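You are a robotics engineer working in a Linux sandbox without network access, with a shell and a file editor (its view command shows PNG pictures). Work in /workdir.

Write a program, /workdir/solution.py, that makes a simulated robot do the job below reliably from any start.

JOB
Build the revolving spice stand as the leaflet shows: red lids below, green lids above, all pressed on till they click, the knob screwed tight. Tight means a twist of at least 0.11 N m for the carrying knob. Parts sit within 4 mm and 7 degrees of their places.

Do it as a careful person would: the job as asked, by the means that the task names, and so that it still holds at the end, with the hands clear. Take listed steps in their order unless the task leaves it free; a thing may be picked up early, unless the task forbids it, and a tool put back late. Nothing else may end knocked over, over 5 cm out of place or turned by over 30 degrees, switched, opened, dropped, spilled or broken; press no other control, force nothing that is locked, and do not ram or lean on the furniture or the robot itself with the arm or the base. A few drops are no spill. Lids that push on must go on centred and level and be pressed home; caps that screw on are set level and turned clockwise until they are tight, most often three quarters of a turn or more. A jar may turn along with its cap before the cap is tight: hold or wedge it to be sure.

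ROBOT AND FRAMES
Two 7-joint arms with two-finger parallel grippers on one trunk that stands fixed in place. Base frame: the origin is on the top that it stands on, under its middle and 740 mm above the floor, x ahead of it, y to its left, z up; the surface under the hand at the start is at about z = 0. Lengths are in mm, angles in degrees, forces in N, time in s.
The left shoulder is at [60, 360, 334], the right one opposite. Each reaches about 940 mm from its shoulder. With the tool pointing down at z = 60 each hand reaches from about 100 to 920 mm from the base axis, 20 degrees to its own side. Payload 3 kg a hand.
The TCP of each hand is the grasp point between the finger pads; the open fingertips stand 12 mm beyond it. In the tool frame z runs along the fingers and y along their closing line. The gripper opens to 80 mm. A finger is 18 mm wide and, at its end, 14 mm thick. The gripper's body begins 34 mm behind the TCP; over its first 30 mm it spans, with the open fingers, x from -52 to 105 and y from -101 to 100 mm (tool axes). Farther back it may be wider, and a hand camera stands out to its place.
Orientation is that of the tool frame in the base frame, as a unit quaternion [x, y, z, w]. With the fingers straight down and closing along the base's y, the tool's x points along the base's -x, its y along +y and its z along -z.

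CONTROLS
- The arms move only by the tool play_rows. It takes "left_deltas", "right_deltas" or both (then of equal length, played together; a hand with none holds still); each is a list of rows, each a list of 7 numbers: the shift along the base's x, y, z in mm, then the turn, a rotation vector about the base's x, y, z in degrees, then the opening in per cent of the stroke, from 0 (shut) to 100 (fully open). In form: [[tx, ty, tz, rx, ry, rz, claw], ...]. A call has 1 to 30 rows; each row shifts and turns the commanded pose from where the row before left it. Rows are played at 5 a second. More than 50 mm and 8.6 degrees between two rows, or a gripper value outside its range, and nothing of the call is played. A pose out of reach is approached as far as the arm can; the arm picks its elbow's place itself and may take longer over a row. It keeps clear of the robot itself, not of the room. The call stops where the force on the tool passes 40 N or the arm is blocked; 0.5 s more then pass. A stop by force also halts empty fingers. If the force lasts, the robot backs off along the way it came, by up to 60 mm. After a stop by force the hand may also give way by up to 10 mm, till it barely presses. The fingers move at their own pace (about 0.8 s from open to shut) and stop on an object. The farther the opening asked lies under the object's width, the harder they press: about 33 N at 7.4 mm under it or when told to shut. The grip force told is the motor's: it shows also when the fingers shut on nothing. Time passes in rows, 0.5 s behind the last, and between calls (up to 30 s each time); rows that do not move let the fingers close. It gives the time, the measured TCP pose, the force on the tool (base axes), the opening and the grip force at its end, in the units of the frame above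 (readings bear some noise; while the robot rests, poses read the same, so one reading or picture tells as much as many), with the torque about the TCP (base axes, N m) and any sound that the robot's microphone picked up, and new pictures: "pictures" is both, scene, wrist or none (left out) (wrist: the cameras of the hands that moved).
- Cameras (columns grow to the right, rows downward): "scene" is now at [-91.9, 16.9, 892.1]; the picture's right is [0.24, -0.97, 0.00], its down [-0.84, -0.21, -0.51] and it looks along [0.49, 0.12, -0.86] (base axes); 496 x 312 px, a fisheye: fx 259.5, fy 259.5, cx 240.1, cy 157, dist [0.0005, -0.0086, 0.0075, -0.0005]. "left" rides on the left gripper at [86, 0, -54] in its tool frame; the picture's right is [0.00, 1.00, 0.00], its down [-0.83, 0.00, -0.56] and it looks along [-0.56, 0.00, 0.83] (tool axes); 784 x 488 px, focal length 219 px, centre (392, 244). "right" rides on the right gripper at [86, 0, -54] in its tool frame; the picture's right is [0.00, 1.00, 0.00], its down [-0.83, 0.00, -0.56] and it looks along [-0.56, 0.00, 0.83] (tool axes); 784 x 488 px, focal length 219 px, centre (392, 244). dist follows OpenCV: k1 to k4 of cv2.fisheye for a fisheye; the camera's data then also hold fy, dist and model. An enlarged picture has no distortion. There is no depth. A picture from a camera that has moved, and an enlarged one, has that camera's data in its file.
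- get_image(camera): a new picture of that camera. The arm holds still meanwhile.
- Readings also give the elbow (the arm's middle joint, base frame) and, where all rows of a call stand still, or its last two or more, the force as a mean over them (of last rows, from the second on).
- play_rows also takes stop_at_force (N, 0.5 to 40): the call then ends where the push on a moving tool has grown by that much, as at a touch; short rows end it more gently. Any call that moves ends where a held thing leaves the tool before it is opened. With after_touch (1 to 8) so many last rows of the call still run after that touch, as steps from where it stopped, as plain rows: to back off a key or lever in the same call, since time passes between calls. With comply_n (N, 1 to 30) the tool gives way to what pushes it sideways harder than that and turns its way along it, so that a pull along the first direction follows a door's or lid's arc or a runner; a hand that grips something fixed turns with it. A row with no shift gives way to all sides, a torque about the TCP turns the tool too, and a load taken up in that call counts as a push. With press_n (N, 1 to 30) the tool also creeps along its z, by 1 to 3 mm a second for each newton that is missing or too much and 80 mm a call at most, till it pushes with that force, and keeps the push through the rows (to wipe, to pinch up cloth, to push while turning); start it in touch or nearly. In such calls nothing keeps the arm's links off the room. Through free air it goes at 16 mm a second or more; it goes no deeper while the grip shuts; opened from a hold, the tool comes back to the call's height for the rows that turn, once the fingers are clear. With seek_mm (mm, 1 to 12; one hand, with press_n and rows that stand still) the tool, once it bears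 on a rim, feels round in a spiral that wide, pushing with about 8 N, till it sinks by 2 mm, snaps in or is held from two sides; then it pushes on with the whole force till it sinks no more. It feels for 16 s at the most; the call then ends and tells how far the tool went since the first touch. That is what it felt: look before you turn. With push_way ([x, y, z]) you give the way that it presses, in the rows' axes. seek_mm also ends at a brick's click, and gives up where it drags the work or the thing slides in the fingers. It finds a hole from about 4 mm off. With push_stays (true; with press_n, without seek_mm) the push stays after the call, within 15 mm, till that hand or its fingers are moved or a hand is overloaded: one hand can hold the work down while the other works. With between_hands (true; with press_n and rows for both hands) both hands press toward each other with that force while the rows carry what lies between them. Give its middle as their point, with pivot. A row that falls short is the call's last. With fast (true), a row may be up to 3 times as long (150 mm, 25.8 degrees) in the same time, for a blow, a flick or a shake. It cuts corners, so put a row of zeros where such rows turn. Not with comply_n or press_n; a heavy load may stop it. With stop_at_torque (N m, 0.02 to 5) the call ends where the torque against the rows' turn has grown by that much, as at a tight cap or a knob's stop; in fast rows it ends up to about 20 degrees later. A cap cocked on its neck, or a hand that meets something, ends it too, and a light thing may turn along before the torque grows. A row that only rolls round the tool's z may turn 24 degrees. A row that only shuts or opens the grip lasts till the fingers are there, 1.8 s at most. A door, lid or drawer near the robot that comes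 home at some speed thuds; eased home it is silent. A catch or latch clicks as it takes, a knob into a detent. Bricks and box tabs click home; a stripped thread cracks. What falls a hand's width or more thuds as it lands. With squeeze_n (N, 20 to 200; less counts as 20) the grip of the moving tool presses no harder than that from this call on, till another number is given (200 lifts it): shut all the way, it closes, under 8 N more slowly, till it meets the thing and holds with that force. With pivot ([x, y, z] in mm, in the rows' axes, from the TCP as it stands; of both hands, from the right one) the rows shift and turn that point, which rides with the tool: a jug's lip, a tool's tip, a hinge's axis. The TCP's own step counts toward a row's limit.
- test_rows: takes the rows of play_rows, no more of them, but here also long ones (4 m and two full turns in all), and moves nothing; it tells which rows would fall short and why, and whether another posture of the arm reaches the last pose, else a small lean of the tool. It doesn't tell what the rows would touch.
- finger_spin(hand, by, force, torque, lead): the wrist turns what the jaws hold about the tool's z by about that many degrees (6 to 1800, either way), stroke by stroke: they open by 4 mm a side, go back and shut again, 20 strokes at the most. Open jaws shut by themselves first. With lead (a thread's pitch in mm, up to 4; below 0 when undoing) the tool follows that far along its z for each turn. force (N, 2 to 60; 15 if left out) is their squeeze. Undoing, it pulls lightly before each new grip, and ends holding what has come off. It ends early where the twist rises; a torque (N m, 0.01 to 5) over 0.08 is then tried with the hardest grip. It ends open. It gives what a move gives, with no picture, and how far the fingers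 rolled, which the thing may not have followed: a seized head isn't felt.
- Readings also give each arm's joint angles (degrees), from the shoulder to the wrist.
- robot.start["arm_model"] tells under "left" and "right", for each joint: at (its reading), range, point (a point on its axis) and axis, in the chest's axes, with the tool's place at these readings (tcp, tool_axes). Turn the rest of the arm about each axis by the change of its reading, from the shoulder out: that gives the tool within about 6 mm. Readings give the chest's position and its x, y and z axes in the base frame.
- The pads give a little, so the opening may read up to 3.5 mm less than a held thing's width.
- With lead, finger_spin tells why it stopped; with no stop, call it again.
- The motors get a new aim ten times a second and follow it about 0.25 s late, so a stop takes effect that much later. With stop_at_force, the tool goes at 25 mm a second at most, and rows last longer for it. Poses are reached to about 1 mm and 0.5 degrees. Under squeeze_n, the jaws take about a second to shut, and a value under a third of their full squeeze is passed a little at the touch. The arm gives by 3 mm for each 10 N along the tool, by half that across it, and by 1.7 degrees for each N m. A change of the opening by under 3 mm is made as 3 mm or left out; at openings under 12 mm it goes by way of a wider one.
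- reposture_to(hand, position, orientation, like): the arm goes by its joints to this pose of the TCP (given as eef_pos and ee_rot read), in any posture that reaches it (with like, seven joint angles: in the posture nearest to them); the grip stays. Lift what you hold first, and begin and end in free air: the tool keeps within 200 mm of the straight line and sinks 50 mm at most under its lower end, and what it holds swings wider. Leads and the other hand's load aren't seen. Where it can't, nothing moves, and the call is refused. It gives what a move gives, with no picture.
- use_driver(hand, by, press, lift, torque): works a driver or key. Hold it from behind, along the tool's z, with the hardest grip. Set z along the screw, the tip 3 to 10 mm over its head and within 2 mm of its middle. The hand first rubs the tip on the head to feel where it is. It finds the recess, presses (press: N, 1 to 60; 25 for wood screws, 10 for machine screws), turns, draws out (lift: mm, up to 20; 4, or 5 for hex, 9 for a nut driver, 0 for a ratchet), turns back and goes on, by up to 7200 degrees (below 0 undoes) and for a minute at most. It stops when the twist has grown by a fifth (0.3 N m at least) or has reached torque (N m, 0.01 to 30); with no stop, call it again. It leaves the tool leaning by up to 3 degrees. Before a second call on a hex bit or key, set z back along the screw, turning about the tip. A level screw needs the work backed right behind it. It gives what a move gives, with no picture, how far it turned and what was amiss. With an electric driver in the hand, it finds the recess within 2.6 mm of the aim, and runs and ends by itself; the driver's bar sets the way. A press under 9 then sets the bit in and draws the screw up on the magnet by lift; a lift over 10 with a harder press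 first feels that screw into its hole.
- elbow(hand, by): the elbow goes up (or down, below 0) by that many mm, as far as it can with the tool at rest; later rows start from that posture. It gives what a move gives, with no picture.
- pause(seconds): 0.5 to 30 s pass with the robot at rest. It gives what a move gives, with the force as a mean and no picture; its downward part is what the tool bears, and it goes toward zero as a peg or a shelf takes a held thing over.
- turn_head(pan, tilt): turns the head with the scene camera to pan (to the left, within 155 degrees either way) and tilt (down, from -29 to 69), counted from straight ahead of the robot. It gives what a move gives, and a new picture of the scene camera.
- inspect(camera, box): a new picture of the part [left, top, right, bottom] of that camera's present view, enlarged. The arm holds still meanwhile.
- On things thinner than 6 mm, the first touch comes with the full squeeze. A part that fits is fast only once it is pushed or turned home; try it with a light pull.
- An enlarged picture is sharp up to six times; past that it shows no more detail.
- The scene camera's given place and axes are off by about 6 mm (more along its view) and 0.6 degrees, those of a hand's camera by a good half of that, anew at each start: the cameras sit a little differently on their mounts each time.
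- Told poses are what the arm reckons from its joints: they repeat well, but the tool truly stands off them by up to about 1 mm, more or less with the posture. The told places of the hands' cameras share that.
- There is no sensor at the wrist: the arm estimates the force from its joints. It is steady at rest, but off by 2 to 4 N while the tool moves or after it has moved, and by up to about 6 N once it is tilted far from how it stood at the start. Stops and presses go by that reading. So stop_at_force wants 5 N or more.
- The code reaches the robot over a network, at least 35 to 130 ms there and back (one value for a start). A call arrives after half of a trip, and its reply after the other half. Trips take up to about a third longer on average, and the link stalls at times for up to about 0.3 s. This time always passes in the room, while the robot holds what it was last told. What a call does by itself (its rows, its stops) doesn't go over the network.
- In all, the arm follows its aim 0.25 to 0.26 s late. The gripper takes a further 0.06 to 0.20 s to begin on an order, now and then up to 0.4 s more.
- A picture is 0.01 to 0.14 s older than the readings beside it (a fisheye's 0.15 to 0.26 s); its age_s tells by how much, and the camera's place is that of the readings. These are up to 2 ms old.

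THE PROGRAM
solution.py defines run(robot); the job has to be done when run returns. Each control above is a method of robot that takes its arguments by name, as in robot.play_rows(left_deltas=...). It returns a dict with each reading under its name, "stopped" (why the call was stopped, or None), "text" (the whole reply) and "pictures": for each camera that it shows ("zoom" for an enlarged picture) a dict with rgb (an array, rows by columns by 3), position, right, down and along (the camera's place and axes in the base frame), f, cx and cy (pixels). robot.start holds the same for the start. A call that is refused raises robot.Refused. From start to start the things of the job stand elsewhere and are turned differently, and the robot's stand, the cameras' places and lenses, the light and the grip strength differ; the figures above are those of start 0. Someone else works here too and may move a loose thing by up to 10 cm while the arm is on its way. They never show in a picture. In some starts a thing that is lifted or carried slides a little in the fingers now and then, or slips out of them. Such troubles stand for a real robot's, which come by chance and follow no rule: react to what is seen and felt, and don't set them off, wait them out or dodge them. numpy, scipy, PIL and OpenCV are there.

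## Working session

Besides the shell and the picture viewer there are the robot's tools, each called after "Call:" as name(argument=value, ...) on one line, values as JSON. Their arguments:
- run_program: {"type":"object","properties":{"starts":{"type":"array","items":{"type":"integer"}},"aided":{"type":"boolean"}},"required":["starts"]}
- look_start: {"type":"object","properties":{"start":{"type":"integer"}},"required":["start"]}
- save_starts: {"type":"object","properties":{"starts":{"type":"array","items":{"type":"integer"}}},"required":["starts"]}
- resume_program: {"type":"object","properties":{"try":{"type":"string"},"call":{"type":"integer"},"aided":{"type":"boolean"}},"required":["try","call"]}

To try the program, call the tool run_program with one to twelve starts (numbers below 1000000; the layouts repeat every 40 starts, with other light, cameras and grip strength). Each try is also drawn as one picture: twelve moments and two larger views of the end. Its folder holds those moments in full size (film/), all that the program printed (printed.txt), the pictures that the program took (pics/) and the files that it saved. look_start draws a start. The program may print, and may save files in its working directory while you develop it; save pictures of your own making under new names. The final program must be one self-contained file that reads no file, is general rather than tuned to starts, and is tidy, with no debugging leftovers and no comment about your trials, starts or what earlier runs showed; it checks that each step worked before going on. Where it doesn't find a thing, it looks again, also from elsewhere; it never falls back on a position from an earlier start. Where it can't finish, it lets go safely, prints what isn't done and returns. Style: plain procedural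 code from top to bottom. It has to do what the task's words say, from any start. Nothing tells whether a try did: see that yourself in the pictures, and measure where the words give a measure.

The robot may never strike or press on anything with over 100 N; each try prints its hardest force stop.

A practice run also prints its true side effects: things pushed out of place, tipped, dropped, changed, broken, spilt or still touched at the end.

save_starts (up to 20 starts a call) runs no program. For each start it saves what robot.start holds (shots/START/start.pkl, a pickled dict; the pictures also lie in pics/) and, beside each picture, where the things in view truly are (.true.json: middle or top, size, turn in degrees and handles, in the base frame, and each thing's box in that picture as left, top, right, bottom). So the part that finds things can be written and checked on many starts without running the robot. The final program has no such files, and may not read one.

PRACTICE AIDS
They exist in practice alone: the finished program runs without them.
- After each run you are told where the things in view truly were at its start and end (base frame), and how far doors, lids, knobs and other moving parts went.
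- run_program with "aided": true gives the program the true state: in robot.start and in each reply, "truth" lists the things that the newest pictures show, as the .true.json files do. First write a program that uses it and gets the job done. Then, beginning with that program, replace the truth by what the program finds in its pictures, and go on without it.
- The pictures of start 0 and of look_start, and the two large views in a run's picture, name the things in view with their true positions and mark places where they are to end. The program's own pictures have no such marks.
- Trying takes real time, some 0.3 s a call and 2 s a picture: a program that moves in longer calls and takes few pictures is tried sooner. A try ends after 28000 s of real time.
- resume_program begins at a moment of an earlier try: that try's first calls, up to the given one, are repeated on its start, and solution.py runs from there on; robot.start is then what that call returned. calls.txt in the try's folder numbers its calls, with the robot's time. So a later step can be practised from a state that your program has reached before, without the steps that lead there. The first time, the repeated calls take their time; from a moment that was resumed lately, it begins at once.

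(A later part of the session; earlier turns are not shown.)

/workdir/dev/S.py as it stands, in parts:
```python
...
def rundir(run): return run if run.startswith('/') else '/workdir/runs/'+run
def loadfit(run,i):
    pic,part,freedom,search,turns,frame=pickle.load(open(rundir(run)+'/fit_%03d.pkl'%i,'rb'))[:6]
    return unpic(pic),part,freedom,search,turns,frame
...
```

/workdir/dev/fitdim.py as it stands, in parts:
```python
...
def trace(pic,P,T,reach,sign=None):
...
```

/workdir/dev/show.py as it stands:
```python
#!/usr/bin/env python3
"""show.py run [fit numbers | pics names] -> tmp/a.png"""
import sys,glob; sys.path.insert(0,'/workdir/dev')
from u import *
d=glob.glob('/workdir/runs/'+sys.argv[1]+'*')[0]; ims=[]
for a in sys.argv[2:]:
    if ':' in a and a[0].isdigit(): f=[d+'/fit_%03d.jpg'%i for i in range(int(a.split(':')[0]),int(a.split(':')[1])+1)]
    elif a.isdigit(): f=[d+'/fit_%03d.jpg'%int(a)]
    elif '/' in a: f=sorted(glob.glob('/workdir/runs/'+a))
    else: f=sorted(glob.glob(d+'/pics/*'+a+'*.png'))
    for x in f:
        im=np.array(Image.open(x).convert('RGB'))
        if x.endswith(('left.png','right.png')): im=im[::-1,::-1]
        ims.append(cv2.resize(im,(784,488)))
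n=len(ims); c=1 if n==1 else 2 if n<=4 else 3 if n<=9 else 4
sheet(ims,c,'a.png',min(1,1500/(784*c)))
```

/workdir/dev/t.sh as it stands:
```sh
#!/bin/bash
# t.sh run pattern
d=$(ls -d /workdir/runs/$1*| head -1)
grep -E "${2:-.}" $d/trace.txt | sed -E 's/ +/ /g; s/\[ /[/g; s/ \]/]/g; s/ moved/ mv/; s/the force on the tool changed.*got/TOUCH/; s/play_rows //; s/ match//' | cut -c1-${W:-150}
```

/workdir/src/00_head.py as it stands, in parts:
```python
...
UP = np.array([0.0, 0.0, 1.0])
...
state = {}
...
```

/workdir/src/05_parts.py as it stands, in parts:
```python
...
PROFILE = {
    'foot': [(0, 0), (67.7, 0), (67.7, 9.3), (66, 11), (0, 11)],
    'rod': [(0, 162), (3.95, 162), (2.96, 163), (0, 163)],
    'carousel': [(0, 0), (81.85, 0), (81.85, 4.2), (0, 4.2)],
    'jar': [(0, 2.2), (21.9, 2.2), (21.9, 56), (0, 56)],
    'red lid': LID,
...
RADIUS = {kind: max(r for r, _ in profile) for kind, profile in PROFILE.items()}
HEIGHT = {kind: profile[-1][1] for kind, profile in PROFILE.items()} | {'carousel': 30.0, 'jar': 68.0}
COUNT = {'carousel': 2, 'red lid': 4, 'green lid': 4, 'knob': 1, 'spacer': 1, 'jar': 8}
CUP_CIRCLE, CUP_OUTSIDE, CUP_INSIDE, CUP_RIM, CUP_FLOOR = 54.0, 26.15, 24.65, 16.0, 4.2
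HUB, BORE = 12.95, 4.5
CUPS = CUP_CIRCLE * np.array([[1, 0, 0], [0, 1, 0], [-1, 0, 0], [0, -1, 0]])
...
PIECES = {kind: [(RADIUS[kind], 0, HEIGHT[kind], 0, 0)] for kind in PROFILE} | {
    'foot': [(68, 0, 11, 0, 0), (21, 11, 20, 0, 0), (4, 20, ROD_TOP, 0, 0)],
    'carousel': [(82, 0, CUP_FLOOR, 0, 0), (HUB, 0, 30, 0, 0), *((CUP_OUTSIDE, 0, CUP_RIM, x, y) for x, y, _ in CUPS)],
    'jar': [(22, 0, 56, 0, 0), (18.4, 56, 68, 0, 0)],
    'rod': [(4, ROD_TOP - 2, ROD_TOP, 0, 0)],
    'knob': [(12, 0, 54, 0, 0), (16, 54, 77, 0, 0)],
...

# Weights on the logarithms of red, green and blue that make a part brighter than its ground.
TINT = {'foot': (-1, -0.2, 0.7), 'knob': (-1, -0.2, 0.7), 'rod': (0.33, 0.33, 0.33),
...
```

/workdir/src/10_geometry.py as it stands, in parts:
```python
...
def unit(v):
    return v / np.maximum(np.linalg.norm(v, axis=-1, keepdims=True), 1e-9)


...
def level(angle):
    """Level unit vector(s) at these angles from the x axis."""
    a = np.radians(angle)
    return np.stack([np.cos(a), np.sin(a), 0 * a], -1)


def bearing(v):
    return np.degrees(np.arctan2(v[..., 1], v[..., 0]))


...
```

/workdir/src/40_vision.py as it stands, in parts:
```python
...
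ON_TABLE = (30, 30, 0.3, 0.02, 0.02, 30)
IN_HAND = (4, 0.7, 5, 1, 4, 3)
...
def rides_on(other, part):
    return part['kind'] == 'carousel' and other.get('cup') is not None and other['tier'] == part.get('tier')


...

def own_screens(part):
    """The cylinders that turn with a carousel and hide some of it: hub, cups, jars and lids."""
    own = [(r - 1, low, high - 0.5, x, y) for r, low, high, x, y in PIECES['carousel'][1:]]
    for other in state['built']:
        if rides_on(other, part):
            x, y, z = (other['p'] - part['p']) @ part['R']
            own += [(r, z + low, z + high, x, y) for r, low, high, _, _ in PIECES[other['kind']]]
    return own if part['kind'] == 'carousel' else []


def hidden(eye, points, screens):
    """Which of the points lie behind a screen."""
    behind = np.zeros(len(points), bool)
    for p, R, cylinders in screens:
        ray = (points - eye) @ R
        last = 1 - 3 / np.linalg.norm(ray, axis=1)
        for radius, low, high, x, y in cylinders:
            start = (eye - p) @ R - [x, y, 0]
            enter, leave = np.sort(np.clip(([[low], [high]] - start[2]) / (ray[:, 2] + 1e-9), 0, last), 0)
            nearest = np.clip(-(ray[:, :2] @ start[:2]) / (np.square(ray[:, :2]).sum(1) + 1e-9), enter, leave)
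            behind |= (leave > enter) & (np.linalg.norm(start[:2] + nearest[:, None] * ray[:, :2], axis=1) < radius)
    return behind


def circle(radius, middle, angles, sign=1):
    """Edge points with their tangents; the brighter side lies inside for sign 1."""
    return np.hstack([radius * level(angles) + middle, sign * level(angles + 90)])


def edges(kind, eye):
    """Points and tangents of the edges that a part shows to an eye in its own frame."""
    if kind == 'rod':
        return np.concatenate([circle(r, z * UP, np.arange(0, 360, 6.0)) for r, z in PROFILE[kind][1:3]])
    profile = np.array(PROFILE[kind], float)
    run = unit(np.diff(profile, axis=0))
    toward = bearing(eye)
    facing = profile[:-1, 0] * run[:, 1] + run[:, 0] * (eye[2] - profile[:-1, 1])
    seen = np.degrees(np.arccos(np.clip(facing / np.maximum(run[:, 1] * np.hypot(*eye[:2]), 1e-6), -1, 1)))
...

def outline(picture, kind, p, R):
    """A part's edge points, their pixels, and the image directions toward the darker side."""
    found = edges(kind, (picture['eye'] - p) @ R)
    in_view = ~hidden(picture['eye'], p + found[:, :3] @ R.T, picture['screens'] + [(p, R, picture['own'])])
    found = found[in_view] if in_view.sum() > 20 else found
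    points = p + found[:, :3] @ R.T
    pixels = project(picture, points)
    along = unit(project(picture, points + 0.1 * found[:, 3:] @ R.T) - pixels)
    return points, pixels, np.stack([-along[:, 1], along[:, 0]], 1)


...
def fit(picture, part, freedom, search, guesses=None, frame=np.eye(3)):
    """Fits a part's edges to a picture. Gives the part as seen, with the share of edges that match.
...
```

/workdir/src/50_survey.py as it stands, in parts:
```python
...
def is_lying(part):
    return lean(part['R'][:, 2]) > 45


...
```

Call:
run_program(starts=[0,1,2,3,4,13], aided=true)

```text
start 0: the program ran to its end; ended at 1183 s after 1043 calls; force stops 0; side effects: none; picture: runs/030_start0/film.png
truly, at the start (base frame, mm): spice stand foot middle [355.0, 66.0, 81.0], turned -66.0 degrees; jar carousel middle [489.0, 263.0, 15.0], turned -88.0 degrees; spice jar middle [515.0, 131.0, 34.0], turned 132.0 degrees; spice jar middle [495.0, 471.0, 34.0], turned -15.0 degrees; spice jar middle [347.0, 480.0, 34.0], turned -37.0 degrees; spice jar middle [542.0, 401.0, 34.0], turned -83.0 degrees; jar carousel middle [642.0, -35.0, 15.0], turned -114.0 degrees; spice jar middle [383.0, -358.0, 34.0], turned 92.0 degrees; spice jar middle [408.0, -486.0, 34.0], turned 41.0 degrees; spice jar middle [453.0, -314.0, 34.0], turned -92.0 degrees; spice jar middle [232.0, -266.0, 34.0], turned -19.0 degrees; spacer tube middle [390.0, 408.0, 35.0], turned 180.0 degrees; jar lid middle [308.0, -102.0, 9.0], turned -1.0 degrees; jar lid middle [211.0, -16.0, 9.0], turned -125.0 degrees; jar lid middle [237.0, 455.0, 9.0], turned -36.0 degrees; jar lid middle [477.0, -88.0, 9.0], turned -137.0 degrees
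truly, at the end (base frame, mm): spice stand foot middle [355.0, 66.0, 81.0], turned -66.0 degrees; jar carousel middle [489.0, 263.0, 15.0], turned -88.0 degrees; spice jar middle [380.0, 113.0, 58.0], turned 134.0 degrees; spice jar middle [495.0, 471.0, 34.0], turned -15.0 degrees; spice jar middle [511.0, -70.0, 34.0], turned -126.0 degrees; spice jar middle [330.0, 19.0, 58.0], turned -140.0 degrees; jar carousel middle [354.0, 67.0, 35.0], turned -73.0 degrees; spice jar middle [383.0, -358.0, 34.0], turned 92.0 degrees; spice jar middle [408.0, -486.0, 34.0], turned 41.0 degrees; spice jar middle [307.0, 91.0, 58.0], turned 45.0 degrees; spice jar middle [402.0, 42.0, 58.0], turned -127.0 degrees; spacer tube middle [396.0, 408.0, 35.0], turned 179.0 degrees; jar lid middle [330.0, 19.0, 91.0], turned 65.0 degrees; jar lid middle [307.0, 91.0, 91.0], turned -17.0 degrees; jar lid middle [294.0, -117.0, 9.0], turned -94.0 degrees; jar lid middle [380.0, 113.0, 91.0], turned -121.0 degrees
Looking again: the red lid is not where it was.
Looking again: the left hand lost its load.
Looking again: the left hand lost its load.
Looking again: the red lid did not click.
Looking again: the red lid did not click.
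Looking again: the red lid did not click.
Looking again: the red lid did not click.
Looking again: the red lid did not click.
Not done: red lid, spacer, carousel, jar, jar, jar, jar, green lid, green lid, green lid, green lid, knob.

start 1: the program ran to its end; ended at 1084 s after 785 calls; force stops 0; side effects: none; picture: runs/030_start1/film.png
truly, at the start (base frame, mm): spice stand foot middle [383.0, -38.0, 81.0], turned -88.0 degrees; jar carousel middle [466.0, 173.0, 15.0], turned -163.0 degrees; spice jar middle [455.0, 478.0, 34.0], turned -141.0 degrees; spice jar middle [487.0, 375.0, 34.0], turned 30.0 degrees; spice jar middle [219.0, 269.0, 34.0], turned -89.0 degrees; spice jar middle [190.0, 342.0, 34.0], turned -80.0 degrees; jar carousel middle [490.0, -215.0, 15.0], turned -90.0 degrees; spice jar middle [380.0, -352.0, 34.0], turned 7.0 degrees; spice jar middle [356.0, -163.0, 34.0], turned 64.0 degrees; spice jar middle [595.0, -357.0, 34.0], turned 48.0 degrees; spacer tube middle [502.0, -22.0, 35.0], turned -154.0 degrees; jar lid middle [323.0, -254.0, 9.0], turned -174.0 degrees; jar lid middle [607.0, -59.0, 9.0], turned -162.0 degrees; jar lid middle [354.0, 371.0, 9.0], turned 11.0 degrees; jar lid middle [286.0, 134.0, 9.0], turned -146.0 degrees; jar lid middle [305.0, -437.0, 9.0], turned -73.0 degrees
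truly, at the end (base frame, mm): spice stand foot middle [383.0, -38.0, 81.0], turned -88.0 degrees; jar carousel middle [382.0, -39.0, 135.0], turned -149.0 degrees; spice jar middle [396.0, 14.0, 158.0], turned 160.0 degrees; spice jar middle [436.0, -52.0, 158.0], turned 31.0 degrees; spice jar middle [370.0, -90.0, 58.0], turned -103.0 degrees; spice jar middle [169.0, 279.0, 22.0], turned -18.0 degrees; jar carousel middle [383.0, -38.0, 35.0], turned -58.0 degrees; spice jar middle [330.0, -26.0, 158.0], turned -31.0 degrees; spice jar middle [331.0, -25.0, 58.0], turned -26.0 degrees; spice jar middle [435.0, -50.0, 58.0], turned 20.0 degrees; jar lid middle [370.0, -90.0, 91.0], turned -50.0 degrees; jar lid middle [305.0, -437.0, 9.0], turned -73.0 degrees; jar lid middle [534.0, 492.0, 9.0], turned -128.0 degrees; jar lid middle [262.0, -357.0, 9.0], turned 95.0 degrees; jar lid middle [296.0, 239.0, 9.0], turned 69.0 degrees; carrying knob middle [481.0, -391.0, 15.0], turned -132.0 degrees
Looking again: the right hand lost its load.
Looking again: no jar is to be seen.
Looking again: no jar is to be seen.
Looking again: no jar is to be seen.
Looking again: no jar is to be seen.
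Looking again: no jar is to be seen.
Not done: jar, green lid, green lid, green lid, green lid, knob.

start 2: the program ran to its end; ended at 1013 s after 654 calls; force stops 0; side effects: none; picture: runs/030_start2/film.png
truly, at the start (base frame, mm): spice stand foot middle [359.0, 66.0, 81.0], turned -9.0 degrees; jar carousel middle [483.0, 268.0, 15.0], turned -89.0 degrees; spice jar middle [222.0, 469.0, 34.0], turned -95.0 degrees; spice jar middle [348.0, 210.0, 34.0], turned 175.0 degrees; spice jar middle [306.0, 346.0, 34.0], turned 166.0 degrees; spice jar middle [497.0, 461.0, 34.0], turned -19.0 degrees; jar carousel middle [659.0, -108.0, 15.0], turned -109.0 degrees; spice jar middle [493.0, -170.0, 34.0], turned -64.0 degrees; spice jar middle [333.0, -414.0, 34.0], turned 71.0 degrees; spice jar middle [516.0, -342.0, 34.0], turned 128.0 degrees; spice jar middle [450.0, -436.0, 34.0], turned 79.0 degrees; spacer tube middle [553.0, 401.0, 35.0], turned -120.0 degrees; jar lid middle [544.0, 42.0, 9.0], turned -7.0 degrees; jar lid middle [100.0, 37.0, 9.0], turned 68.0 degrees; jar lid middle [126.0, 199.0, 9.0], turned -4.0 degrees; jar lid middle [292.0, -188.0, 9.0], turned -68.0 degrees
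truly, at the end (base frame, mm): spice stand foot middle [359.0, 66.0, 81.0], turned -9.0 degrees; jar carousel middle [359.0, 67.0, 135.0], turned -72.0 degrees; spice jar middle [334.0, 18.0, 158.0], turned 103.0 degrees; spice jar middle [384.0, 114.0, 158.0], turned 25.0 degrees; spice jar middle [405.0, 40.0, 58.0], turned -176.0 degrees; spice jar middle [332.0, 20.0, 58.0], turned -78.0 degrees; jar carousel middle [359.0, 66.0, 35.0], turned -75.0 degrees; spice jar middle [311.0, 93.0, 58.0], turned 41.0 degrees; spice jar middle [312.0, 91.0, 158.0], turned -137.0 degrees; spice jar middle [384.0, 113.0, 58.0], turned 171.0 degrees; spice jar middle [407.0, 42.0, 158.0], turned 170.0 degrees; jar lid middle [384.0, 113.0, 91.0], turned 23.0 degrees; jar lid middle [332.0, 20.0, 91.0], turned 172.0 degrees; jar lid middle [405.0, 40.0, 91.0], turned -4.0 degrees; jar lid middle [311.0, 93.0, 91.0], turned -142.0 degrees; jar lid middle [384.0, 114.0, 191.0], turned 128.0 degrees
The stand is built and its knob is tight.

start 3: the program ran to its end; ended at 1434 s after 1090 calls; force stops 0; side effects: none; picture: runs/030_start3/film.png
truly, at the start (base frame, mm): spice stand foot middle [348.0, 84.0, 81.0], turned -89.0 degrees; jar carousel middle [485.0, 260.0, 15.0], turned -90.0 degrees; spice jar middle [402.0, 433.0, 34.0], turned -11.0 degrees; spice jar middle [537.0, 392.0, 34.0], turned 14.0 degrees; spice jar middle [486.0, 465.0, 34.0], turned 154.0 degrees; jar carousel middle [613.0, -6.0, 15.0], turned -98.0 degrees; spice jar middle [339.0, -34.0, 34.0], turned 133.0 degrees; spice jar middle [582.0, -296.0, 34.0], turned -110.0 degrees; spice jar middle [460.0, -122.0, 34.0], turned -33.0 degrees; spice jar middle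 [122.0, -175.0, 34.0], turned -36.0 degrees; jar lid middle [234.0, 215.0, 9.0], turned -151.0 degrees; jar lid middle [259.0, -201.0, 9.0], turned 50.0 degrees; jar lid middle [470.0, 571.0, 9.0], turned -113.0 degrees; jar lid middle [272.0, -294.0, 9.0], turned -158.0 degrees; jar lid middle [171.0, 29.0, 9.0], turned 75.0 degrees; jar lid middle [232.0, 349.0, 9.0], turned -163.0 degrees
truly, at the end (base frame, mm): spice stand foot middle [348.0, 84.0, 81.0], turned -89.0 degrees; jar carousel middle [485.0, 260.0, 15.0], turned -90.0 degrees; spice jar middle [402.0, 433.0, 34.0], turned -11.0 degrees; spice jar middle [320.0, 38.0, 58.0], turned -43.0 degrees; spice jar middle [201.0, 547.0, 34.0], turned -158.0 degrees; spice jar middle [394.0, 59.0, 58.0], turned 48.0 degrees; jar carousel middle [347.0, 84.0, 35.0], turned -75.0 degrees; spice jar middle [301.0, 111.0, 58.0], turned -137.0 degrees; spice jar middle [612.0, -246.0, 22.0], turned 146.0 degrees; spice jar middle [374.0, 130.0, 58.0], turned -48.0 degrees; spice jar middle [122.0, -175.0, 34.0], turned -36.0 degrees; spacer tube middle [462.0, -10.0, 11.0], turned -50.0 degrees; jar lid middle [374.0, 130.0, 91.0], turned 137.0 degrees; jar lid middle [301.0, 111.0, 91.0], turned -9.0 degrees; jar lid middle [320.0, 38.0, 91.0], turned 167.0 degrees; jar lid middle [394.0, 59.0, 91.0], turned -128.0 degrees
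Looking again: the right hand lost its load.
Looking again: the jar is not where it was.
Looking again: the left hand lost its load.
Planning anew: the right hand finds no way to the spacer.
Looking again: the left hand lost its load.
Looking again: no spacer is in reach.
Looking again: no spacer is in reach.
Looking again: the spacer is not where it was.
Looking again: no spacer is in reach.
Looking again: no spacer is in reach.
Not done: spacer, carousel, jar, jar, jar, jar, green lid, green lid, green lid, green lid, knob.

start 4: the program ran to its end; ended at 1107 s after 713 calls; force stops 0; side effects: none; picture: runs/030_start4/film.png
truly, at the start (base frame, mm): spice stand foot middle [379.0, 87.0, 81.0], turned -86.0 degrees; jar carousel middle [501.0, 283.0, 15.0], turned -98.0 degrees; spice jar middle [298.0, 545.0, 34.0], turned -145.0 degrees; spice jar middle [277.0, 218.0, 34.0], turned 156.0 degrees; spice jar middle [441.0, 435.0, 34.0], turned 180.0 degrees; spice jar middle [539.0, 569.0, 34.0], turned 141.0 degrees; jar carousel middle [545.0, -112.0, 15.0], turned -78.0 degrees; spice jar middle [563.0, 33.0, 34.0], turned 24.0 degrees; spice jar middle [371.0, -365.0, 34.0], turned -79.0 degrees; spice jar middle [499.0, -336.0, 34.0], turned 106.0 degrees; spice jar middle [222.0, -390.0, 34.0], turned 44.0 degrees; spacer tube middle [213.0, 53.0, 35.0], turned -74.0 degrees; jar lid middle [202.0, -25.0, 9.0], turned -40.0 degrees; jar lid middle [144.0, 80.0, 9.0], turned 85.0 degrees; jar lid middle [538.0, 473.0, 9.0], turned 153.0 degrees; jar lid middle [529.0, -264.0, 9.0], turned 111.0 degrees
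truly, at the end (base frame, mm): spice stand foot middle [379.0, 87.0, 81.0], turned -86.0 degrees; jar carousel middle [378.0, 87.0, 135.0], turned -74.0 degrees; spice jar middle [352.0, 40.0, 158.0], turned 81.0 degrees; spice jar middle [331.0, 115.0, 58.0], turned -143.0 degrees; spice jar middle [332.0, 112.0, 158.0], turned 179.0 degrees; spice jar middle [404.0, 133.0, 158.0], turned 65.0 degrees; jar carousel middle [379.0, 87.0, 35.0], turned -75.0 degrees; spice jar middle [425.0, 61.0, 58.0], turned 39.0 degrees; spice jar middle [352.0, 41.0, 58.0], turned 178.0 degrees; spice jar middle [405.0, 133.0, 58.0], turned 151.0 degrees; spice jar middle [425.0, 61.0, 158.0], turned -60.0 degrees; spacer tube middle [379.0, 87.0, 85.0], turned -118.0 degrees; jar lid middle [405.0, 133.0, 91.0], turned -72.0 degrees; jar lid middle [331.0, 115.0, 91.0], turned 40.0 degrees; jar lid middle [352.0, 41.0, 91.0], turned 94.0 degrees; jar lid middle [425.0, 61.0, 91.0], turned 154.0 degrees
Looking again: the red lid is not where it was.
The stand is built and its knob is tight.

start 13: the program ran to its end; ended at 1083 s after 717 calls; force stops 0; side effects: none; picture: runs/030_start13/film.png
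truly, at the start (base frame, mm): spice stand foot middle [443.0, -240.0, 81.0], turned 85.0 degrees; jar carousel middle [457.0, -13.0, 15.0], turned -86.0 degrees; spice jar middle [410.0, 129.0, 34.0], turned -9.0 degrees; spice jar middle [530.0, 123.0, 34.0], turned 14.0 degrees; spice jar middle [339.0, 202.0, 34.0], turned -131.0 degrees; spice jar middle [389.0, 277.0, 34.0], turned -109.0 degrees; jar carousel middle [504.0, -414.0, 15.0], turned -89.0 degrees; spice jar middle [441.0, -563.0, 34.0], turned 77.0 degrees; spice jar middle [321.0, -568.0, 34.0], turned 119.0 degrees; spice jar middle [695.0, -447.0, 34.0], turned -18.0 degrees; spice jar middle [305.0, -465.0, 34.0], turned 105.0 degrees; spacer tube middle [146.0, -138.0, 35.0], turned 148.0 degrees; jar lid middle [304.0, -330.0, 9.0], turned 48.0 degrees; jar lid middle [571.0, -270.0, 9.0], turned 70.0 degrees; jar lid middle [153.0, 136.0, 9.0], turned -108.0 degrees; jar lid middle [202.0, -347.0, 9.0], turned 115.0 degrees
truly, at the end (base frame, mm): spice stand foot middle [443.0, -239.0, 81.0], turned 73.0 degrees; jar carousel middle [442.0, -239.0, 35.0], turned 10.0 degrees; spice jar middle [399.0, -208.0, 58.0], turned -122.0 degrees; spice jar middle [473.0, -194.0, 58.0], turned 66.0 degrees; spice jar middle [473.0, -195.0, 158.0], turned 180.0 degrees; spice jar middle [412.0, -284.0, 58.0], turned -130.0 degrees; jar carousel middle [443.0, -239.0, 135.0], turned -79.0 degrees; spice jar middle [488.0, -269.0, 158.0], turned 57.0 degrees; spice jar middle [399.0, -208.0, 158.0], turned 145.0 degrees; spice jar middle [413.0, -283.0, 158.0], turned 10.0 degrees; spacer tube middle [443.0, -240.0, 85.0], turned 36.0 degrees; jar lid middle [399.0, -208.0, 91.0], turned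 -18.0 degrees; jar lid middle [473.0, -194.0, 91.0], turned 126.0 degrees; jar lid middle [412.0, -284.0, 91.0], turned 156.0 degrees; jar lid middle [487.0, -269.0, 91.0], turned -41.0 degrees; jar lid middle [399.0, -208.0, 191.0], turned 150.0 degrees
Looking again: the left camera did not see a carousel well enough.
The stand is built and its knob is tight.
```

```bash
cd /workdir; for s in 0 1 3; do echo "== $s"; grep -nE 'PICK|FAILED|TRUTH|left the|slip|heard: (thud|clat)|lost' runs/030_start$s/trace.txt | grep -B2 -A2 -E 'lost|TRUTH' | sed -E 's/ +/ /g' | cut -c1-260 | head -24; done
```

```text
== 0
107:[261 t=316] PICK red lid right [210. -18. 0.] tilt 0 cpu 24
122:[282 t=339] PICK red lid left [ 306. -105. 0.] tilt 0 cpu 26
123:[287 t=352] TRUTH unmatched jar lid [ 290. -120. 9.] tilt 0 d 22 hands [ 306. -105. 89.] [ 473. -360. 783.]
124:[288 t=354] TRUTH unmatched jar lid [ 262. -149. 9.] tilt 0 d 62 hands [ 305. -105. 89.] [ 473. -360. 783.]
126:[289 t=354] FAILED the red lid is not where it was
138:[356 t=424] PICK red lid left [ 261. -150. 0.] tilt 0 cpu 32
143:[368 t=441] play_rows left {} p [309.4, -51.4, 156.3] F [0.9, 0.1, -1.8] T [-0.07, -0.02, -0.07] open 0.0 | heard: thud / stopped in row 5 (left hand): the held thing left the tool; the commanded pose is now the measured one
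144:[368 t=441] TRUTH unmatched jar lid [303. -95. 9.] tilt 0 d 128 hands [309. -51. 156.] [ 472. -360. 784.]
145:[368 t=441] FAILED the left hand lost its load
157:[434 t=505] PICK red lid left [303. -96. 0.] tilt 0 cpu 38
172:[455 t=528] PICK jar left [346.25 479.46 0.18] tilt 15 cpu 54
180:[472 t=568] TRUTH unmatched spice jar [511. -70. 34.] tilt 0 d 149 hands [511. -69. 46.] [ 472. -360. 783.]
181:[473 t=569] PICK red lid left [237. 456. 0.] tilt 45 cpu 58
186:[485 t=589] play_rows left {} p [339.8, 408.3, 207.4] F [1.6, 1.4, -2.6] T [0.01, 0.36, -0.01] open 5.0 | heard: thud / stopped in row 11 (left hand): the held thing left the tool; the commanded pose is now the measured one
187:[485 t=589] TRUTH unmatched jar lid [336. 398. 17.] tilt 155 d 59 hands [340. 408. 207.] [ 472. -360. 783.]
188:[485 t=589] FAILED the left hand lost its load
190:[486 t=590] TRUTH unmatched jar lid [332. 386. 9.] tilt 180 d 69 hands [340. 408. 207.] [ 472. -360. 783.]
201:[552 t=655] PICK red lid right [333. 387. 0.] tilt -15 cpu 65
221:[586 t=693] FAILED the red lid did not click
224:[591 t=698] TRUTH unmatched jar lid [ 294. -117. 20.] tilt 179 d 1 hands [472. 360. 784.] [ 292. -118. 27.]
239:[667 t=781] PICK red lid left [ 294. -120. 0.] tilt 0 cpu 73
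259:[701 t=818] FAILED the red lid did not click
262:[707 t=824] TRUTH unmatched jar lid [ 295. -117. 20.] tilt 179 d 2 hands [ 294. -117. 26.] [ 472. -360. 784.]
277:[780 t=906] PICK red lid left [ 294. -120. 0.] tilt 0 cpu 82
== 1
194:[410 t=542] PICK jar left [455.89 478.73 0.12] tilt 0 cpu 35
206:[430 t=569] PICK jar right [ 181.14 -392.84 0.1 ] tilt 60 cpu 41
215:[452 t=612] TRUTH unmatched spice jar [449. 142. 34.] tilt 0 d 140 hands [472. 360. 783.] [441. 146. 49.]
216:[453 t=614] PICK jar left [438. 147. 0.] tilt 0 cpu 47
228:[476 t=648] PICK jar right [191.21 342.12 0.16] tilt 60 cpu 51
233:[489 t=674] play_rows right {} p [188.1, 341.3, 121.2] F [-1.4, -0.6, -2.9] T [0.34, 0.12, -0.25] open 5.1 | stopped in row 4 (right hand): the held thing left the tool; the commanded pose is now the measured one
234:[489 t=674] TRUTH unmatched spice jar [169. 278. 23.] tilt 89 d 109 hands [472. 360. 783.] [188. 341. 121.]
235:[489 t=674] FAILED the right hand lost its load
253:[552 t=759] FAILED no jar is to be seen
271:[609 t=841] FAILED no jar is to be seen
== 3
43:[155 t=198] PICK jar right [ 580.65 -295.13 0.28] tilt 0 cpu 13
48:[167 t=213] play_rows right {} p [581.9, -291.8, 209.2] F [-0.5, 1.4, 1.3] T [-0.18, -0.12, -0.02] open 33.6 | stopped in row 4 (right hand): the held thing left the tool; the commanded pose is now the measured one
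49:[167 t=213] TRUTH unmatched spice jar [ 609. -253. 26.] tilt 100 d 178 hands [472. 360. 784.] [ 582. -292. 209.]
50:[167 t=213] FAILED the right hand lost its load
52:[168 t=214] TRUTH unmatched spice jar [ 612. -246. 22.] tilt 90 d 198 hands [472. 360. 783.] [ 582. -292. 209.]
79:[261 t=337] PICK jar right [ 459.69 -122.41 0.15] tilt 0 cpu 27
80:[266 t=350] TRUTH unmatched spice jar [424. -92. 34.] tilt 0 d 47 hands [472. 360. 783.] [ 460. -122. 121.]
81:[267 t=352] TRUTH unmatched spice jar [411. -82. 34.] tilt 0 d 63 hands [472. 360. 783.] [ 460. -123. 121.]
83:[268 t=352] FAILED the jar is not where it was
116:[368 t=470] PICK jar right [410.97 -82.99 0.12] tilt 0 cpu 39
--
217:[528 t=690] PICK red lid left [ 273. -294. 0.] tilt 0 cpu 53
222:[540 t=703] play_rows left {} p [329.2, -220.4, 114.7] F [-0.2, 0.0, -0.1] T [0.06, -0.02, 0.16] open 0.0 | stopped in row 3 (left hand): the held thing left the tool; the commanded pose is now the measured one
223:[540 t=703] TRUTH unmatched jar lid [ 309. -238. 9.] tilt 0 d 104 hands [ 329. -220. 115.] [ 472. -360. 784.]
224:[540 t=703] FAILED the left hand lost its load
247:[619 t=803] PICK red lid left [ 309. -240. 0.] tilt 0 cpu 66
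260:[641 t=834] PICK spacer right [192.71 421.15 0.1 ] tilt 60 cpu 71
--
287:[668 t=844] PICK spacer left [192.71 421.15 0.1 ] tilt 60 cpu 76
292:[680 t=871] play_rows left {} p [475.2, -35.1, 139.5] F [-2.1, 2.7, -5.8] T [0.51, -0.33, -0.09] open 0.0 | stopped in row 26 (left hand): the held thing left the tool; the commanded pose is now the measured one
293:[680 t=871] TRUTH unmatched spacer tube [461. -9. 11.] tilt 90 d 101 hands [475. -35. 140.] [ 473. -360. 784.]
294:[680 t=871] FAILED the left hand lost its load
327:[768 t=974] FAILED no spacer is in reach
352:[842 t=1084] FAILED no spacer is in reach
```

```bash
cd /workdir && W=330 dev/t.sh 030_start1/ 'survey|fit' | awk -F'[[ ]' '$2>489 && $2<560' ; W=400 dev/t.sh 030_start3 'survey|fit' | awk -F'[[ ]' '($2>167 && $2<262) || ($2>680 && $2<770)' | grep -vE 'jar 0\.[789]|carousel'
```

```text
[214 t=264] fit 37 knob 0.12 p [191.89 -45.97 -0.] mv [-6.11 -0.97 -0.] turn [-0. -0. 0.01]
[214 t=264] fit 38 knob 0.66 p [152.84 -81.86 11.31] mv [-6.66 -36.86 -0.43] turn [-0. 0. 37.65]
[214 t=264] fit 39 knob 0.69 p [152.84 -81.84 11.] mv [-0. 0.02 -0.31] turn [-0. 0. -0.07]
[218 t=270] fit 40 spacer 0.92 p [193.03 421.22 0.1] mv [1.03 -1.78 0.1] turn [0. -0. -0.16]
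[250 t=318] fit 48 jar 0.11 p [615.12 -232.79 0.] mv [9.12 10.21 0.] turn [-0. 0. 0.01]
[250 t=318] fit 49 jar 0.12 p [625.01 -227.17 21.87] mv [53.01 15.83 -0.03] turn [-0. -0. -127.55]
[250 t=318] fit 50 jar 0.22 p [623.92 -225.84 21.94] mv [-1.09 1.34 0.07] turn [-0. 0. 2.98]
[253 t=323] fit 51 jar 0.08 p [609.41 182.01 0.] mv [3.41 5.01 0.] turn [-0. 0. -0.]
[253 t=323] fit 52 jar 0.16 p [607.19 158.2 21.86] mv [35.19 -18.8 -0.04] turn [-0. 0. 80.41]
[253 t=323] fit 53 jar 0.24 p [611.38 157.87 21.84] mv [4.19 -0.34 -0.02] turn [-0. 0. 3.24]
[257 t=330] fit 54 jar 0.02 p [53.93 474.03 0.] mv [11.93 3.03 0.] turn [-0. -0. 0.]
[257 t=330] fit 55 jar 0.08 p [19.3 446.32 21.9] mv [11.3 -24.68 -0.] turn [-0. 0. 8.85]
[257 t=330] fit 56 jar 0.08 p [18.88 448.46 21.9] mv [-0.42 2.15 0.] turn [-0. 0. -1.17]
[261 t=337] fit 57 jar 0.01 p [704.6 603.79 -0.] mv [11.6 3.79 -0.] turn [-0. 0. -0.]
[261 t=337] fit 58 jar 0.09 p [695.82 617.23 21.9] mv [36.82 17.23 0.] turn [-0. -0. -100.51]
[261 t=337] fit 59 jar 0.10 p [694.4 618.13 21.9] mv [-1.43 0.91 -0.] turn [0. -0. -6.02]
[261 t=337] survey 10 walls [819. -624. 808.] axis [347.38 83.39] n 20 car 484 259 0.93; kno 152 -81L 0.69; spa 193 421 0.92; jar 459 -122 0.86; jar 535 391 0.91; jar 484 465 0.87; jar 120 -173 0.85; jar 400 434 0.86; jar 337 -33 0.87; jar 199 546 0.80
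[726 t=919] fit 165 knob 0.11 p [191.14 -45.79 -0.] mv [-3.86 2.21 -0.] turn [-0. -0. 0.02]
[726 t=919] fit 166 knob 0.64 p [152.71 -81.79 11.37] mv [-3.79 -33.79 -0.37] turn [-0. 0. 37.35]
[726 t=919] fit 167 knob 0.64 p [152.78 -81.8 11.03] mv [0.07 -0.02 -0.35] turn [-0. 0. 0.17]
[730 t=927] fit 168 spacer 0.18 p [651.92 -518.4 -0.] mv [0.92 -14.4 -0.] turn [0. -0. -0.01]
[730 t=927] fit 169 spacer 0.38 p [663.4 -452.97 11.94] mv [47.4 51.03 -0.01] turn [0. 0. -89.97]
[730 t=927] fit 170 spacer 0.37 p [663.4 -452.02 11.94] mv [0. 0.94 -0.] turn [0. 0. -0.]
[745 t=947] fit 174 jar 0.12 p [603.68 -255.48 -0.02] mv [-2.32 -12.48 -0.02] turn [0. -0. 0.01]
[745 t=947] fit 175 jar 0.20 p [593.08 -275.7 21.9] mv [21.08 -32.7 0.] turn [0. -0. 58.57]
[745 t=947] fit 176 jar 0.28 p [592.31 -275.29 21.99] mv [-0.77 0.41 0.09] turn [0. -0. -3.1]
[749 t=954] fit 177 jar 0.06 p [602.19 183.12 0.] mv [-3.81 6.12 0.] turn [0. 0. -0.01]
[749 t=954] fit 178 jar 0.18 p [605.16 158.15 21.88] mv [33.16 -18.85 -0.02] turn [0. -0. 79.8]
[749 t=954] fit 179 jar 0.20 p [612.62 157.38 21.89] mv [7.46 -0.78 0.01] turn [-0. 0. 5.27]
[764 t=967] fit 180 jar 0.03 p [55.63 467.3 0.] mv [13.63 -3.7 0.] turn [-0. -0. -0.]
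[764 t=967] fit 181 jar 0.07 p [19.77 446.86 21.9] mv [11.77 -24.14 0.] turn [-0. 0. 8.63]
[764 t=967] fit 182 jar 0.09 p [19.59 448.14 21.9] mv [-0.19 1.28 -0.] turn [-0. 0. -1.32]
[768 t=974] fit 183 jar 0.02 p [696.86 600.88 -0.] mv [3.86 0.88 -0.] turn [0. 0. -0.]
[768 t=974] fit 184 jar 0.08 p [696.73 616.49 21.9] mv [37.73 16.49 -0.] turn [-0. -0. -100.55]
[768 t=974] fit 185 jar 0.12 p [695.09 617.27 21.9] mv [-1.64 0.78 0.] turn [0. -0. -5.79]
[768 t=974] survey 10 walls [819. -624. 808.] axis [347.53 85.26] n 20 car 484 259 0.93; kno 152 -81L 0.64; spa 663 -452L 0.37; jar 121 -175 0.85; jar 401 432 0.83; jar 200 545 0.79grep: /workdir/runs/030_start1/calls.txt/trace.txt: Not a directory
```

```bash
cd /workdir && sed -i 's#^d=.*#d=/workdir/runs/$1#' dev/t.sh && sed -i "s#d=glob.glob('/workdir/runs/'+sys.argv\[1\]+'\*')\[0\]#d='/workdir/runs/'+sys.argv[1]#" dev/show.py && W=330 dev/t.sh 030_start1 'survey|fit' | awk -F'[[ ]' '$2>489 && $2<560' | grep -vE 'jar 0\.[789]|carousel|knob' ; python3 dev/show.py 030_start3 50 176 53 56 59 170
```

```text
[539 t=734] fit 131 jar 0.07 p [163.63 267.92 -0.] mv [-13.37 -14.08 -0.] turn [0. -0. -0.01]
[539 t=734] fit 132 jar 0.27 p [160.06 256.6 21.92] mv [17.06 -25.4 0.02] turn [0. -0. 71.5]
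[539 t=734] fit 133 jar 0.27 p [160.05 256.6 21.94] mv [-0. -0.01 0.02] turn [0. -0. 0.]
[543 t=742] fit 134 jar 0.06 p [628.14 34.98 0.] mv [1.14 4.98 0.] turn [0. 0. -0.]
[543 t=742] fit 135 jar 0.17 p [628.55 72.22 21.9] mv [35.55 42.22 -0.] turn [0. 0. -90.62]
[543 t=742] fit 136 jar 0.15 p [629.75 71.65 21.9] mv [1.21 -0.58 0.01] turn [-0. 0. -2.67]
[549 t=752] fit 137 jar 0.04 p [757.93 438.39 0.] mv [-13.07 -2.61 0.] turn [0. 0. 0.]
[549 t=752] fit 138 jar 0.12 p [787.19 444.46 21.9] mv [50.19 3.46 -0.] turn [0. 0. -169.12]
[549 t=752] fit 139 jar 0.13 p [787.06 444.44 21.91] mv [-0.13 -0.02 0.01] turn [-0. 0. 0.02]
[552 t=759] fit 140 jar 0.00 p [50. 459. 0.] mv [8. -9. 0.] turn [0. 0. 0.]
[552 t=759] fit 141 jar 0.00 p [36.37 510.95 21.9] mv [28.37 42.95 0.] turn [-0. -0. -70.]
[552 t=759] fit 142 jar 0.00 p [40.37 513.19 21.9] mv [4. 2.24 0.] turn [-0. 0. -6.]
[552 t=759] survey 10 walls [819. -720. 763.] axis [383.68 -38.88] n 20 kno 454 -419L 0.54
```

View /workdir/tmp/a.png

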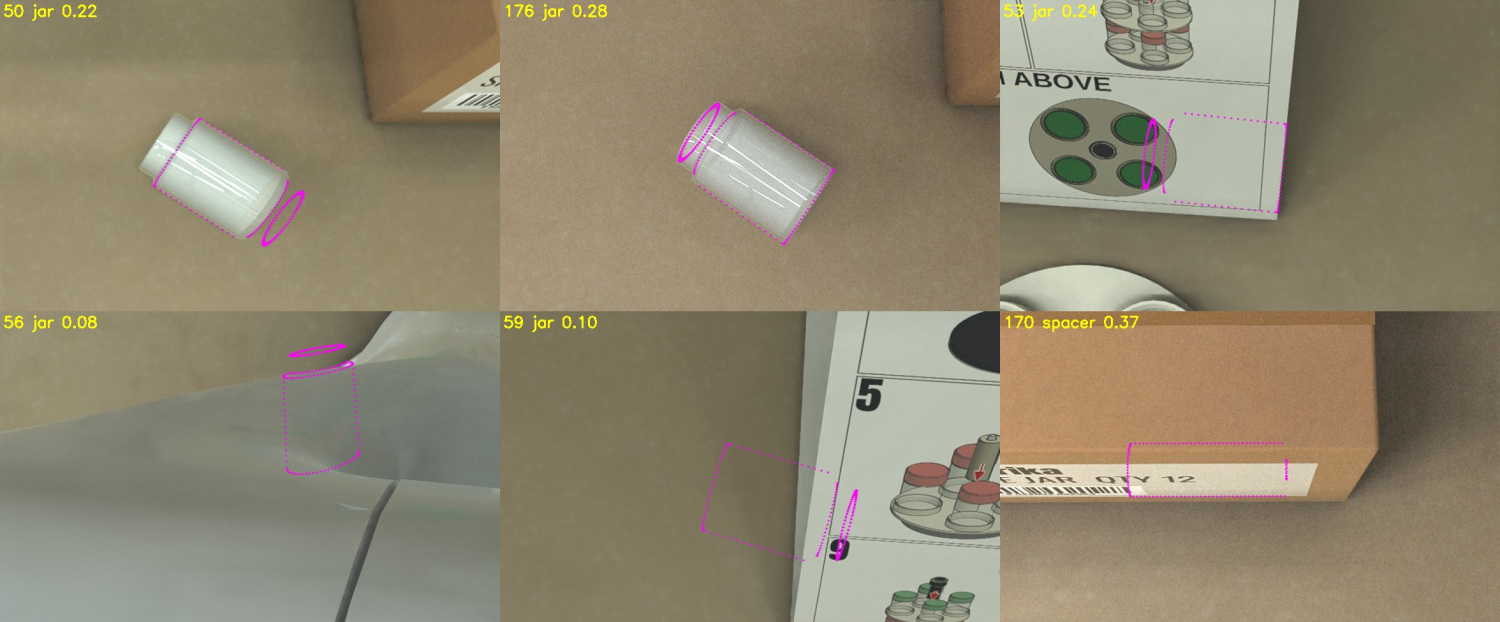

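```bash
cd /workdir && python3 - <<'E'
p='src/40_vision.py'; s=open(p).read()
old=s[s.index('def edges(kind, eye):'):s.index('def outline(')]
new='''def silhouette(kind, eye):
    """Points and tangents of a part's outline for an eye in its own frame."""
    profile = np.array(PROFILE[kind], float)
    run = unit(np.diff(profile, axis=0))
    toward = bearing(eye)
    facing = profile[:-1, 0] * run[:, 1] + run[:, 0] * (eye[2] - profile[:-1, 1])
    seen = np.degrees(np.arccos(np.clip(facing / np.maximum(run[:, 1] * np.hypot(*eye[:2]), 1e-6), -1, 1)))
    spacing = np.clip(RADIUS[kind] / 20, 0.3, 2)
    found = []
    for j, (r, z) in enumerate(profile[:-1]):
        if run[j, 1] > 0.99 and 0 < seen[j] < 180:
            z_along = np.arange(z + 1, profile[j + 1, 1] - 0.5, spacing * 1.5)[:, None]
            for s in (1, -1):
                found.append(np.hstack([r * level(toward + s * seen[j]) + UP * z_along, s * UP + 0 * z_along]))
        if j and run[j - 1, 0] * run[j, 1] > run[j - 1, 1] * run[j, 0]:
            angles = np.arange(-180, 180, np.degrees(spacing / r))
            below, above = abs(angles) < seen[j - 1], abs(angles) < seen[j]
            found.append(circle(r, z * UP, toward + angles[above & ~below]))
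            found.append(circle(r, z * UP, toward + angles[below & ~above], -1))
    return found


def edges(kind, eye):
    """A part's outline and, for an eye above it, the edges on its top."""
    found = [] if kind == 'rod' else silhouette(kind, eye)
    if eye[2] - HEIGHT[kind] > 0.5 * np.hypot(*eye[:2]) or kind in ('rod', 'carousel'):
        for radius, middle, reach, step, sign in MARKS.get(kind, ()):
            found.append(circle(radius, middle, bearing(eye) + np.arange(-reach, reach, float(step)), sign))
    return np.concatenate(found)


'''
s=s.replace(old,new)
old=s[s.index('def own_screens(part):'):s.index('def hidden(')]
new='''def own_screens(part):
    """The cylinders that move with a part and may hide some of it, a carousel's jars and lids included."""
    own = [(r - 1, low + 2.5, high - 2.5, x, y) for r, low, high, x, y in PIECES[part['kind']] if high > low + 5]
    for other in state['built']:
        if rides_on(other, part):
            x, y, z = (other['p'] - part['p']) @ part['R']
            own += [(r, z + low, z + high, x, y) for r, low, high, _, _ in PIECES[other['kind']]]
    return own


'''
s=s.replace(old,new)
open(p,'w').write(s)
p='src/05_parts.py'; s=open(p).read()
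s=s.replace("'jar': [(0, 2.2), (21.9, 2.2), (21.9, 56), (0, 56)],","'jar': [(0, 0), (19.7, 0), (21.9, 2.2), (21.9, 56), (17.45, 58), (17.45, 68), (0, 68)],")
s=s.replace(" | {'carousel': 30.0, 'jar': 68.0}"," | {'carousel': 30.0}")
s=s.replace('''# Weights on the''','''# Round edges on the parts' tops: radius, middle, reach and step in degrees from the side
# of the eye, and 1 where the inside is the brighter.
MARKS = {
    'rod': [(3.95, 162 * UP, 180, 6, 1), (2.96, 163 * UP, 180, 6, 1)],
    'spacer': [(11.95, 70 * UP, 85, 3, 1), (BORE, 70 * UP, 180, 12, -1)],
    'jar': [(17.45, 68 * UP, 180, 4, 1), (15.9, 68 * UP, 180, 3, -1), (18.4, 58 * UP, 80, 3, -1), (21.9, 56 * UP, 80, 3, 1)],
    'carousel': [(BORE, 30 * UP, 180, 12, -1), (HUB, 30 * UP, 180, 6, 1)] + [
        (radius, cup + CUP_RIM * UP, 180, 6, sign) for cup in CUPS for radius, sign in ((CUP_OUTSIDE, 1), (CUP_INSIDE, -1))],
}

# Weights on the''')
s=s.replace("'jar': [(22, 0, 56, 0, 0), (18.4, 56, 68, 0, 0)],","'jar': [(22, 0, 56, 0, 0), (17.5, 56, 68, 0, 0)],")
open(p,'w').write(s)
E
cat > dev/f7.py <<'E'
import sys,re; sys.path.insert(0,'/workdir/dev')
from S import *
state['built']=[]
kinds=sys.argv[1].split(','); rows=[]
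for run in sys.argv[2:]:
    for l in open(rundir(run)+'/trace.txt'):
        m=re.search(r' fit (\d+) (.*) match (\S+) p \[(.*?)\]',l)
        if not m or m[2] not in kinds or float(m[3])<0.3: continue
        i=int(m[1]); pic,part,fr,se,tu,frame=loadfit(run,i)
        if se>20: continue
        if part['kind']!='carousel' or len(pic['own'])<=5: pic['own']=own_screens(part)
        b=fit(pic,part,fr,se,tu,frame); old=np.array(m[4].split(),float)
        cls=m[2]+(' hand' if fr==IN_HAND else ' lying' if is_lying(part) else ' table' if fr==ON_TABLE else ' stand')
        rows.append((cls,run,i,float(m[3]),b['match'],np.linalg.norm(b['p']-old)))
for c in sorted(set(r[0] for r in rows)):
    a=np.array([r[3:] for r in rows if r[0]==c])
    print(c,len(a),'old',np.percentile(a[:,0],[0,10,50]),'new',np.percentile(a[:,1],[0,10,50]),'shift',np.percentile(a[:,2],[50,90,100]),[(r[1][-2:],r[2]) for r in rows if r[0]==c and r[5]>1.2][:5])
E
time python3 dev/f7.py jar,spacer,knob,carousel,rod,foot 030_start2 030_start4 030_start13
```

```text
carousel hand 12 old [0.66 0.68 0.69] new [0.65 0.65 0.67] shift [0.01 0.03 0.04] []
carousel stand 94 old [0.69 0.81 0.87] new [0.25 0.8  0.87] shift [0.02 0.04 3.79] [('13', 11)]
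carousel table 27 old [0.68 0.75 0.85] new [0.68 0.71 0.86] shift [0.01 0.02 0.03] []
foot table 3 old [0.95 0.95 0.95] new [0.95 0.95 0.95] shift [0.01 0.01 0.01] []
jar hand 29 old [0.38 0.56 0.74] new [0.23 0.37 0.69] shift [ 0.12  5.88 12.24] [('t2', 56), ('t2', 106), ('t2', 112), ('t4', 122), ('13', 45)]
jar stand 48 old [0.65 0.75 0.84] new [0.6  0.74 0.84] shift [0.03 0.06 0.11] []
jar table 106 old [0.55 0.8  0.88] new [0.64 0.82 0.89] shift [0.03 0.07 0.2 ] []
knob hand 11 old [0.67 0.7  0.79] new [0.73 0.77 0.8 ] shift [0.01 0.03 0.05] []
knob lying 19 old [0.45 0.47 0.57] new [0.46 0.48 0.57] shift [0.01 0.01 0.09] []
knob stand 3 old [0.57 0.57 0.58] new [0.6  0.61 0.64] shift [0.16 0.24 0.27] []
knob table 9 old [0.61 0.63 0.71] new [0.68 0.68 0.74] shift [0.01 0.03 0.03] []
rod stand 12 old [0.53 0.6  0.74] new [0.53 0.57 0.75] shift [0.01 0.01 0.03] []
spacer hand 6 old [0.66 0.67 0.77] new [0.66 0.67 0.77] shift [0.02 0.02 0.03] []
spacer stand 3 old [0.77 0.8  0.92] new [0.76 0.8  0.92] shift [0.01 0.02 0.02] []
spacer table 13 old [0.55 0.69 0.96] new [0.56 0.69 0.96] shift [0.   0.01 0.01] []
real	0m47.303s
user	0m43.943s
sys	0m2.135s
```

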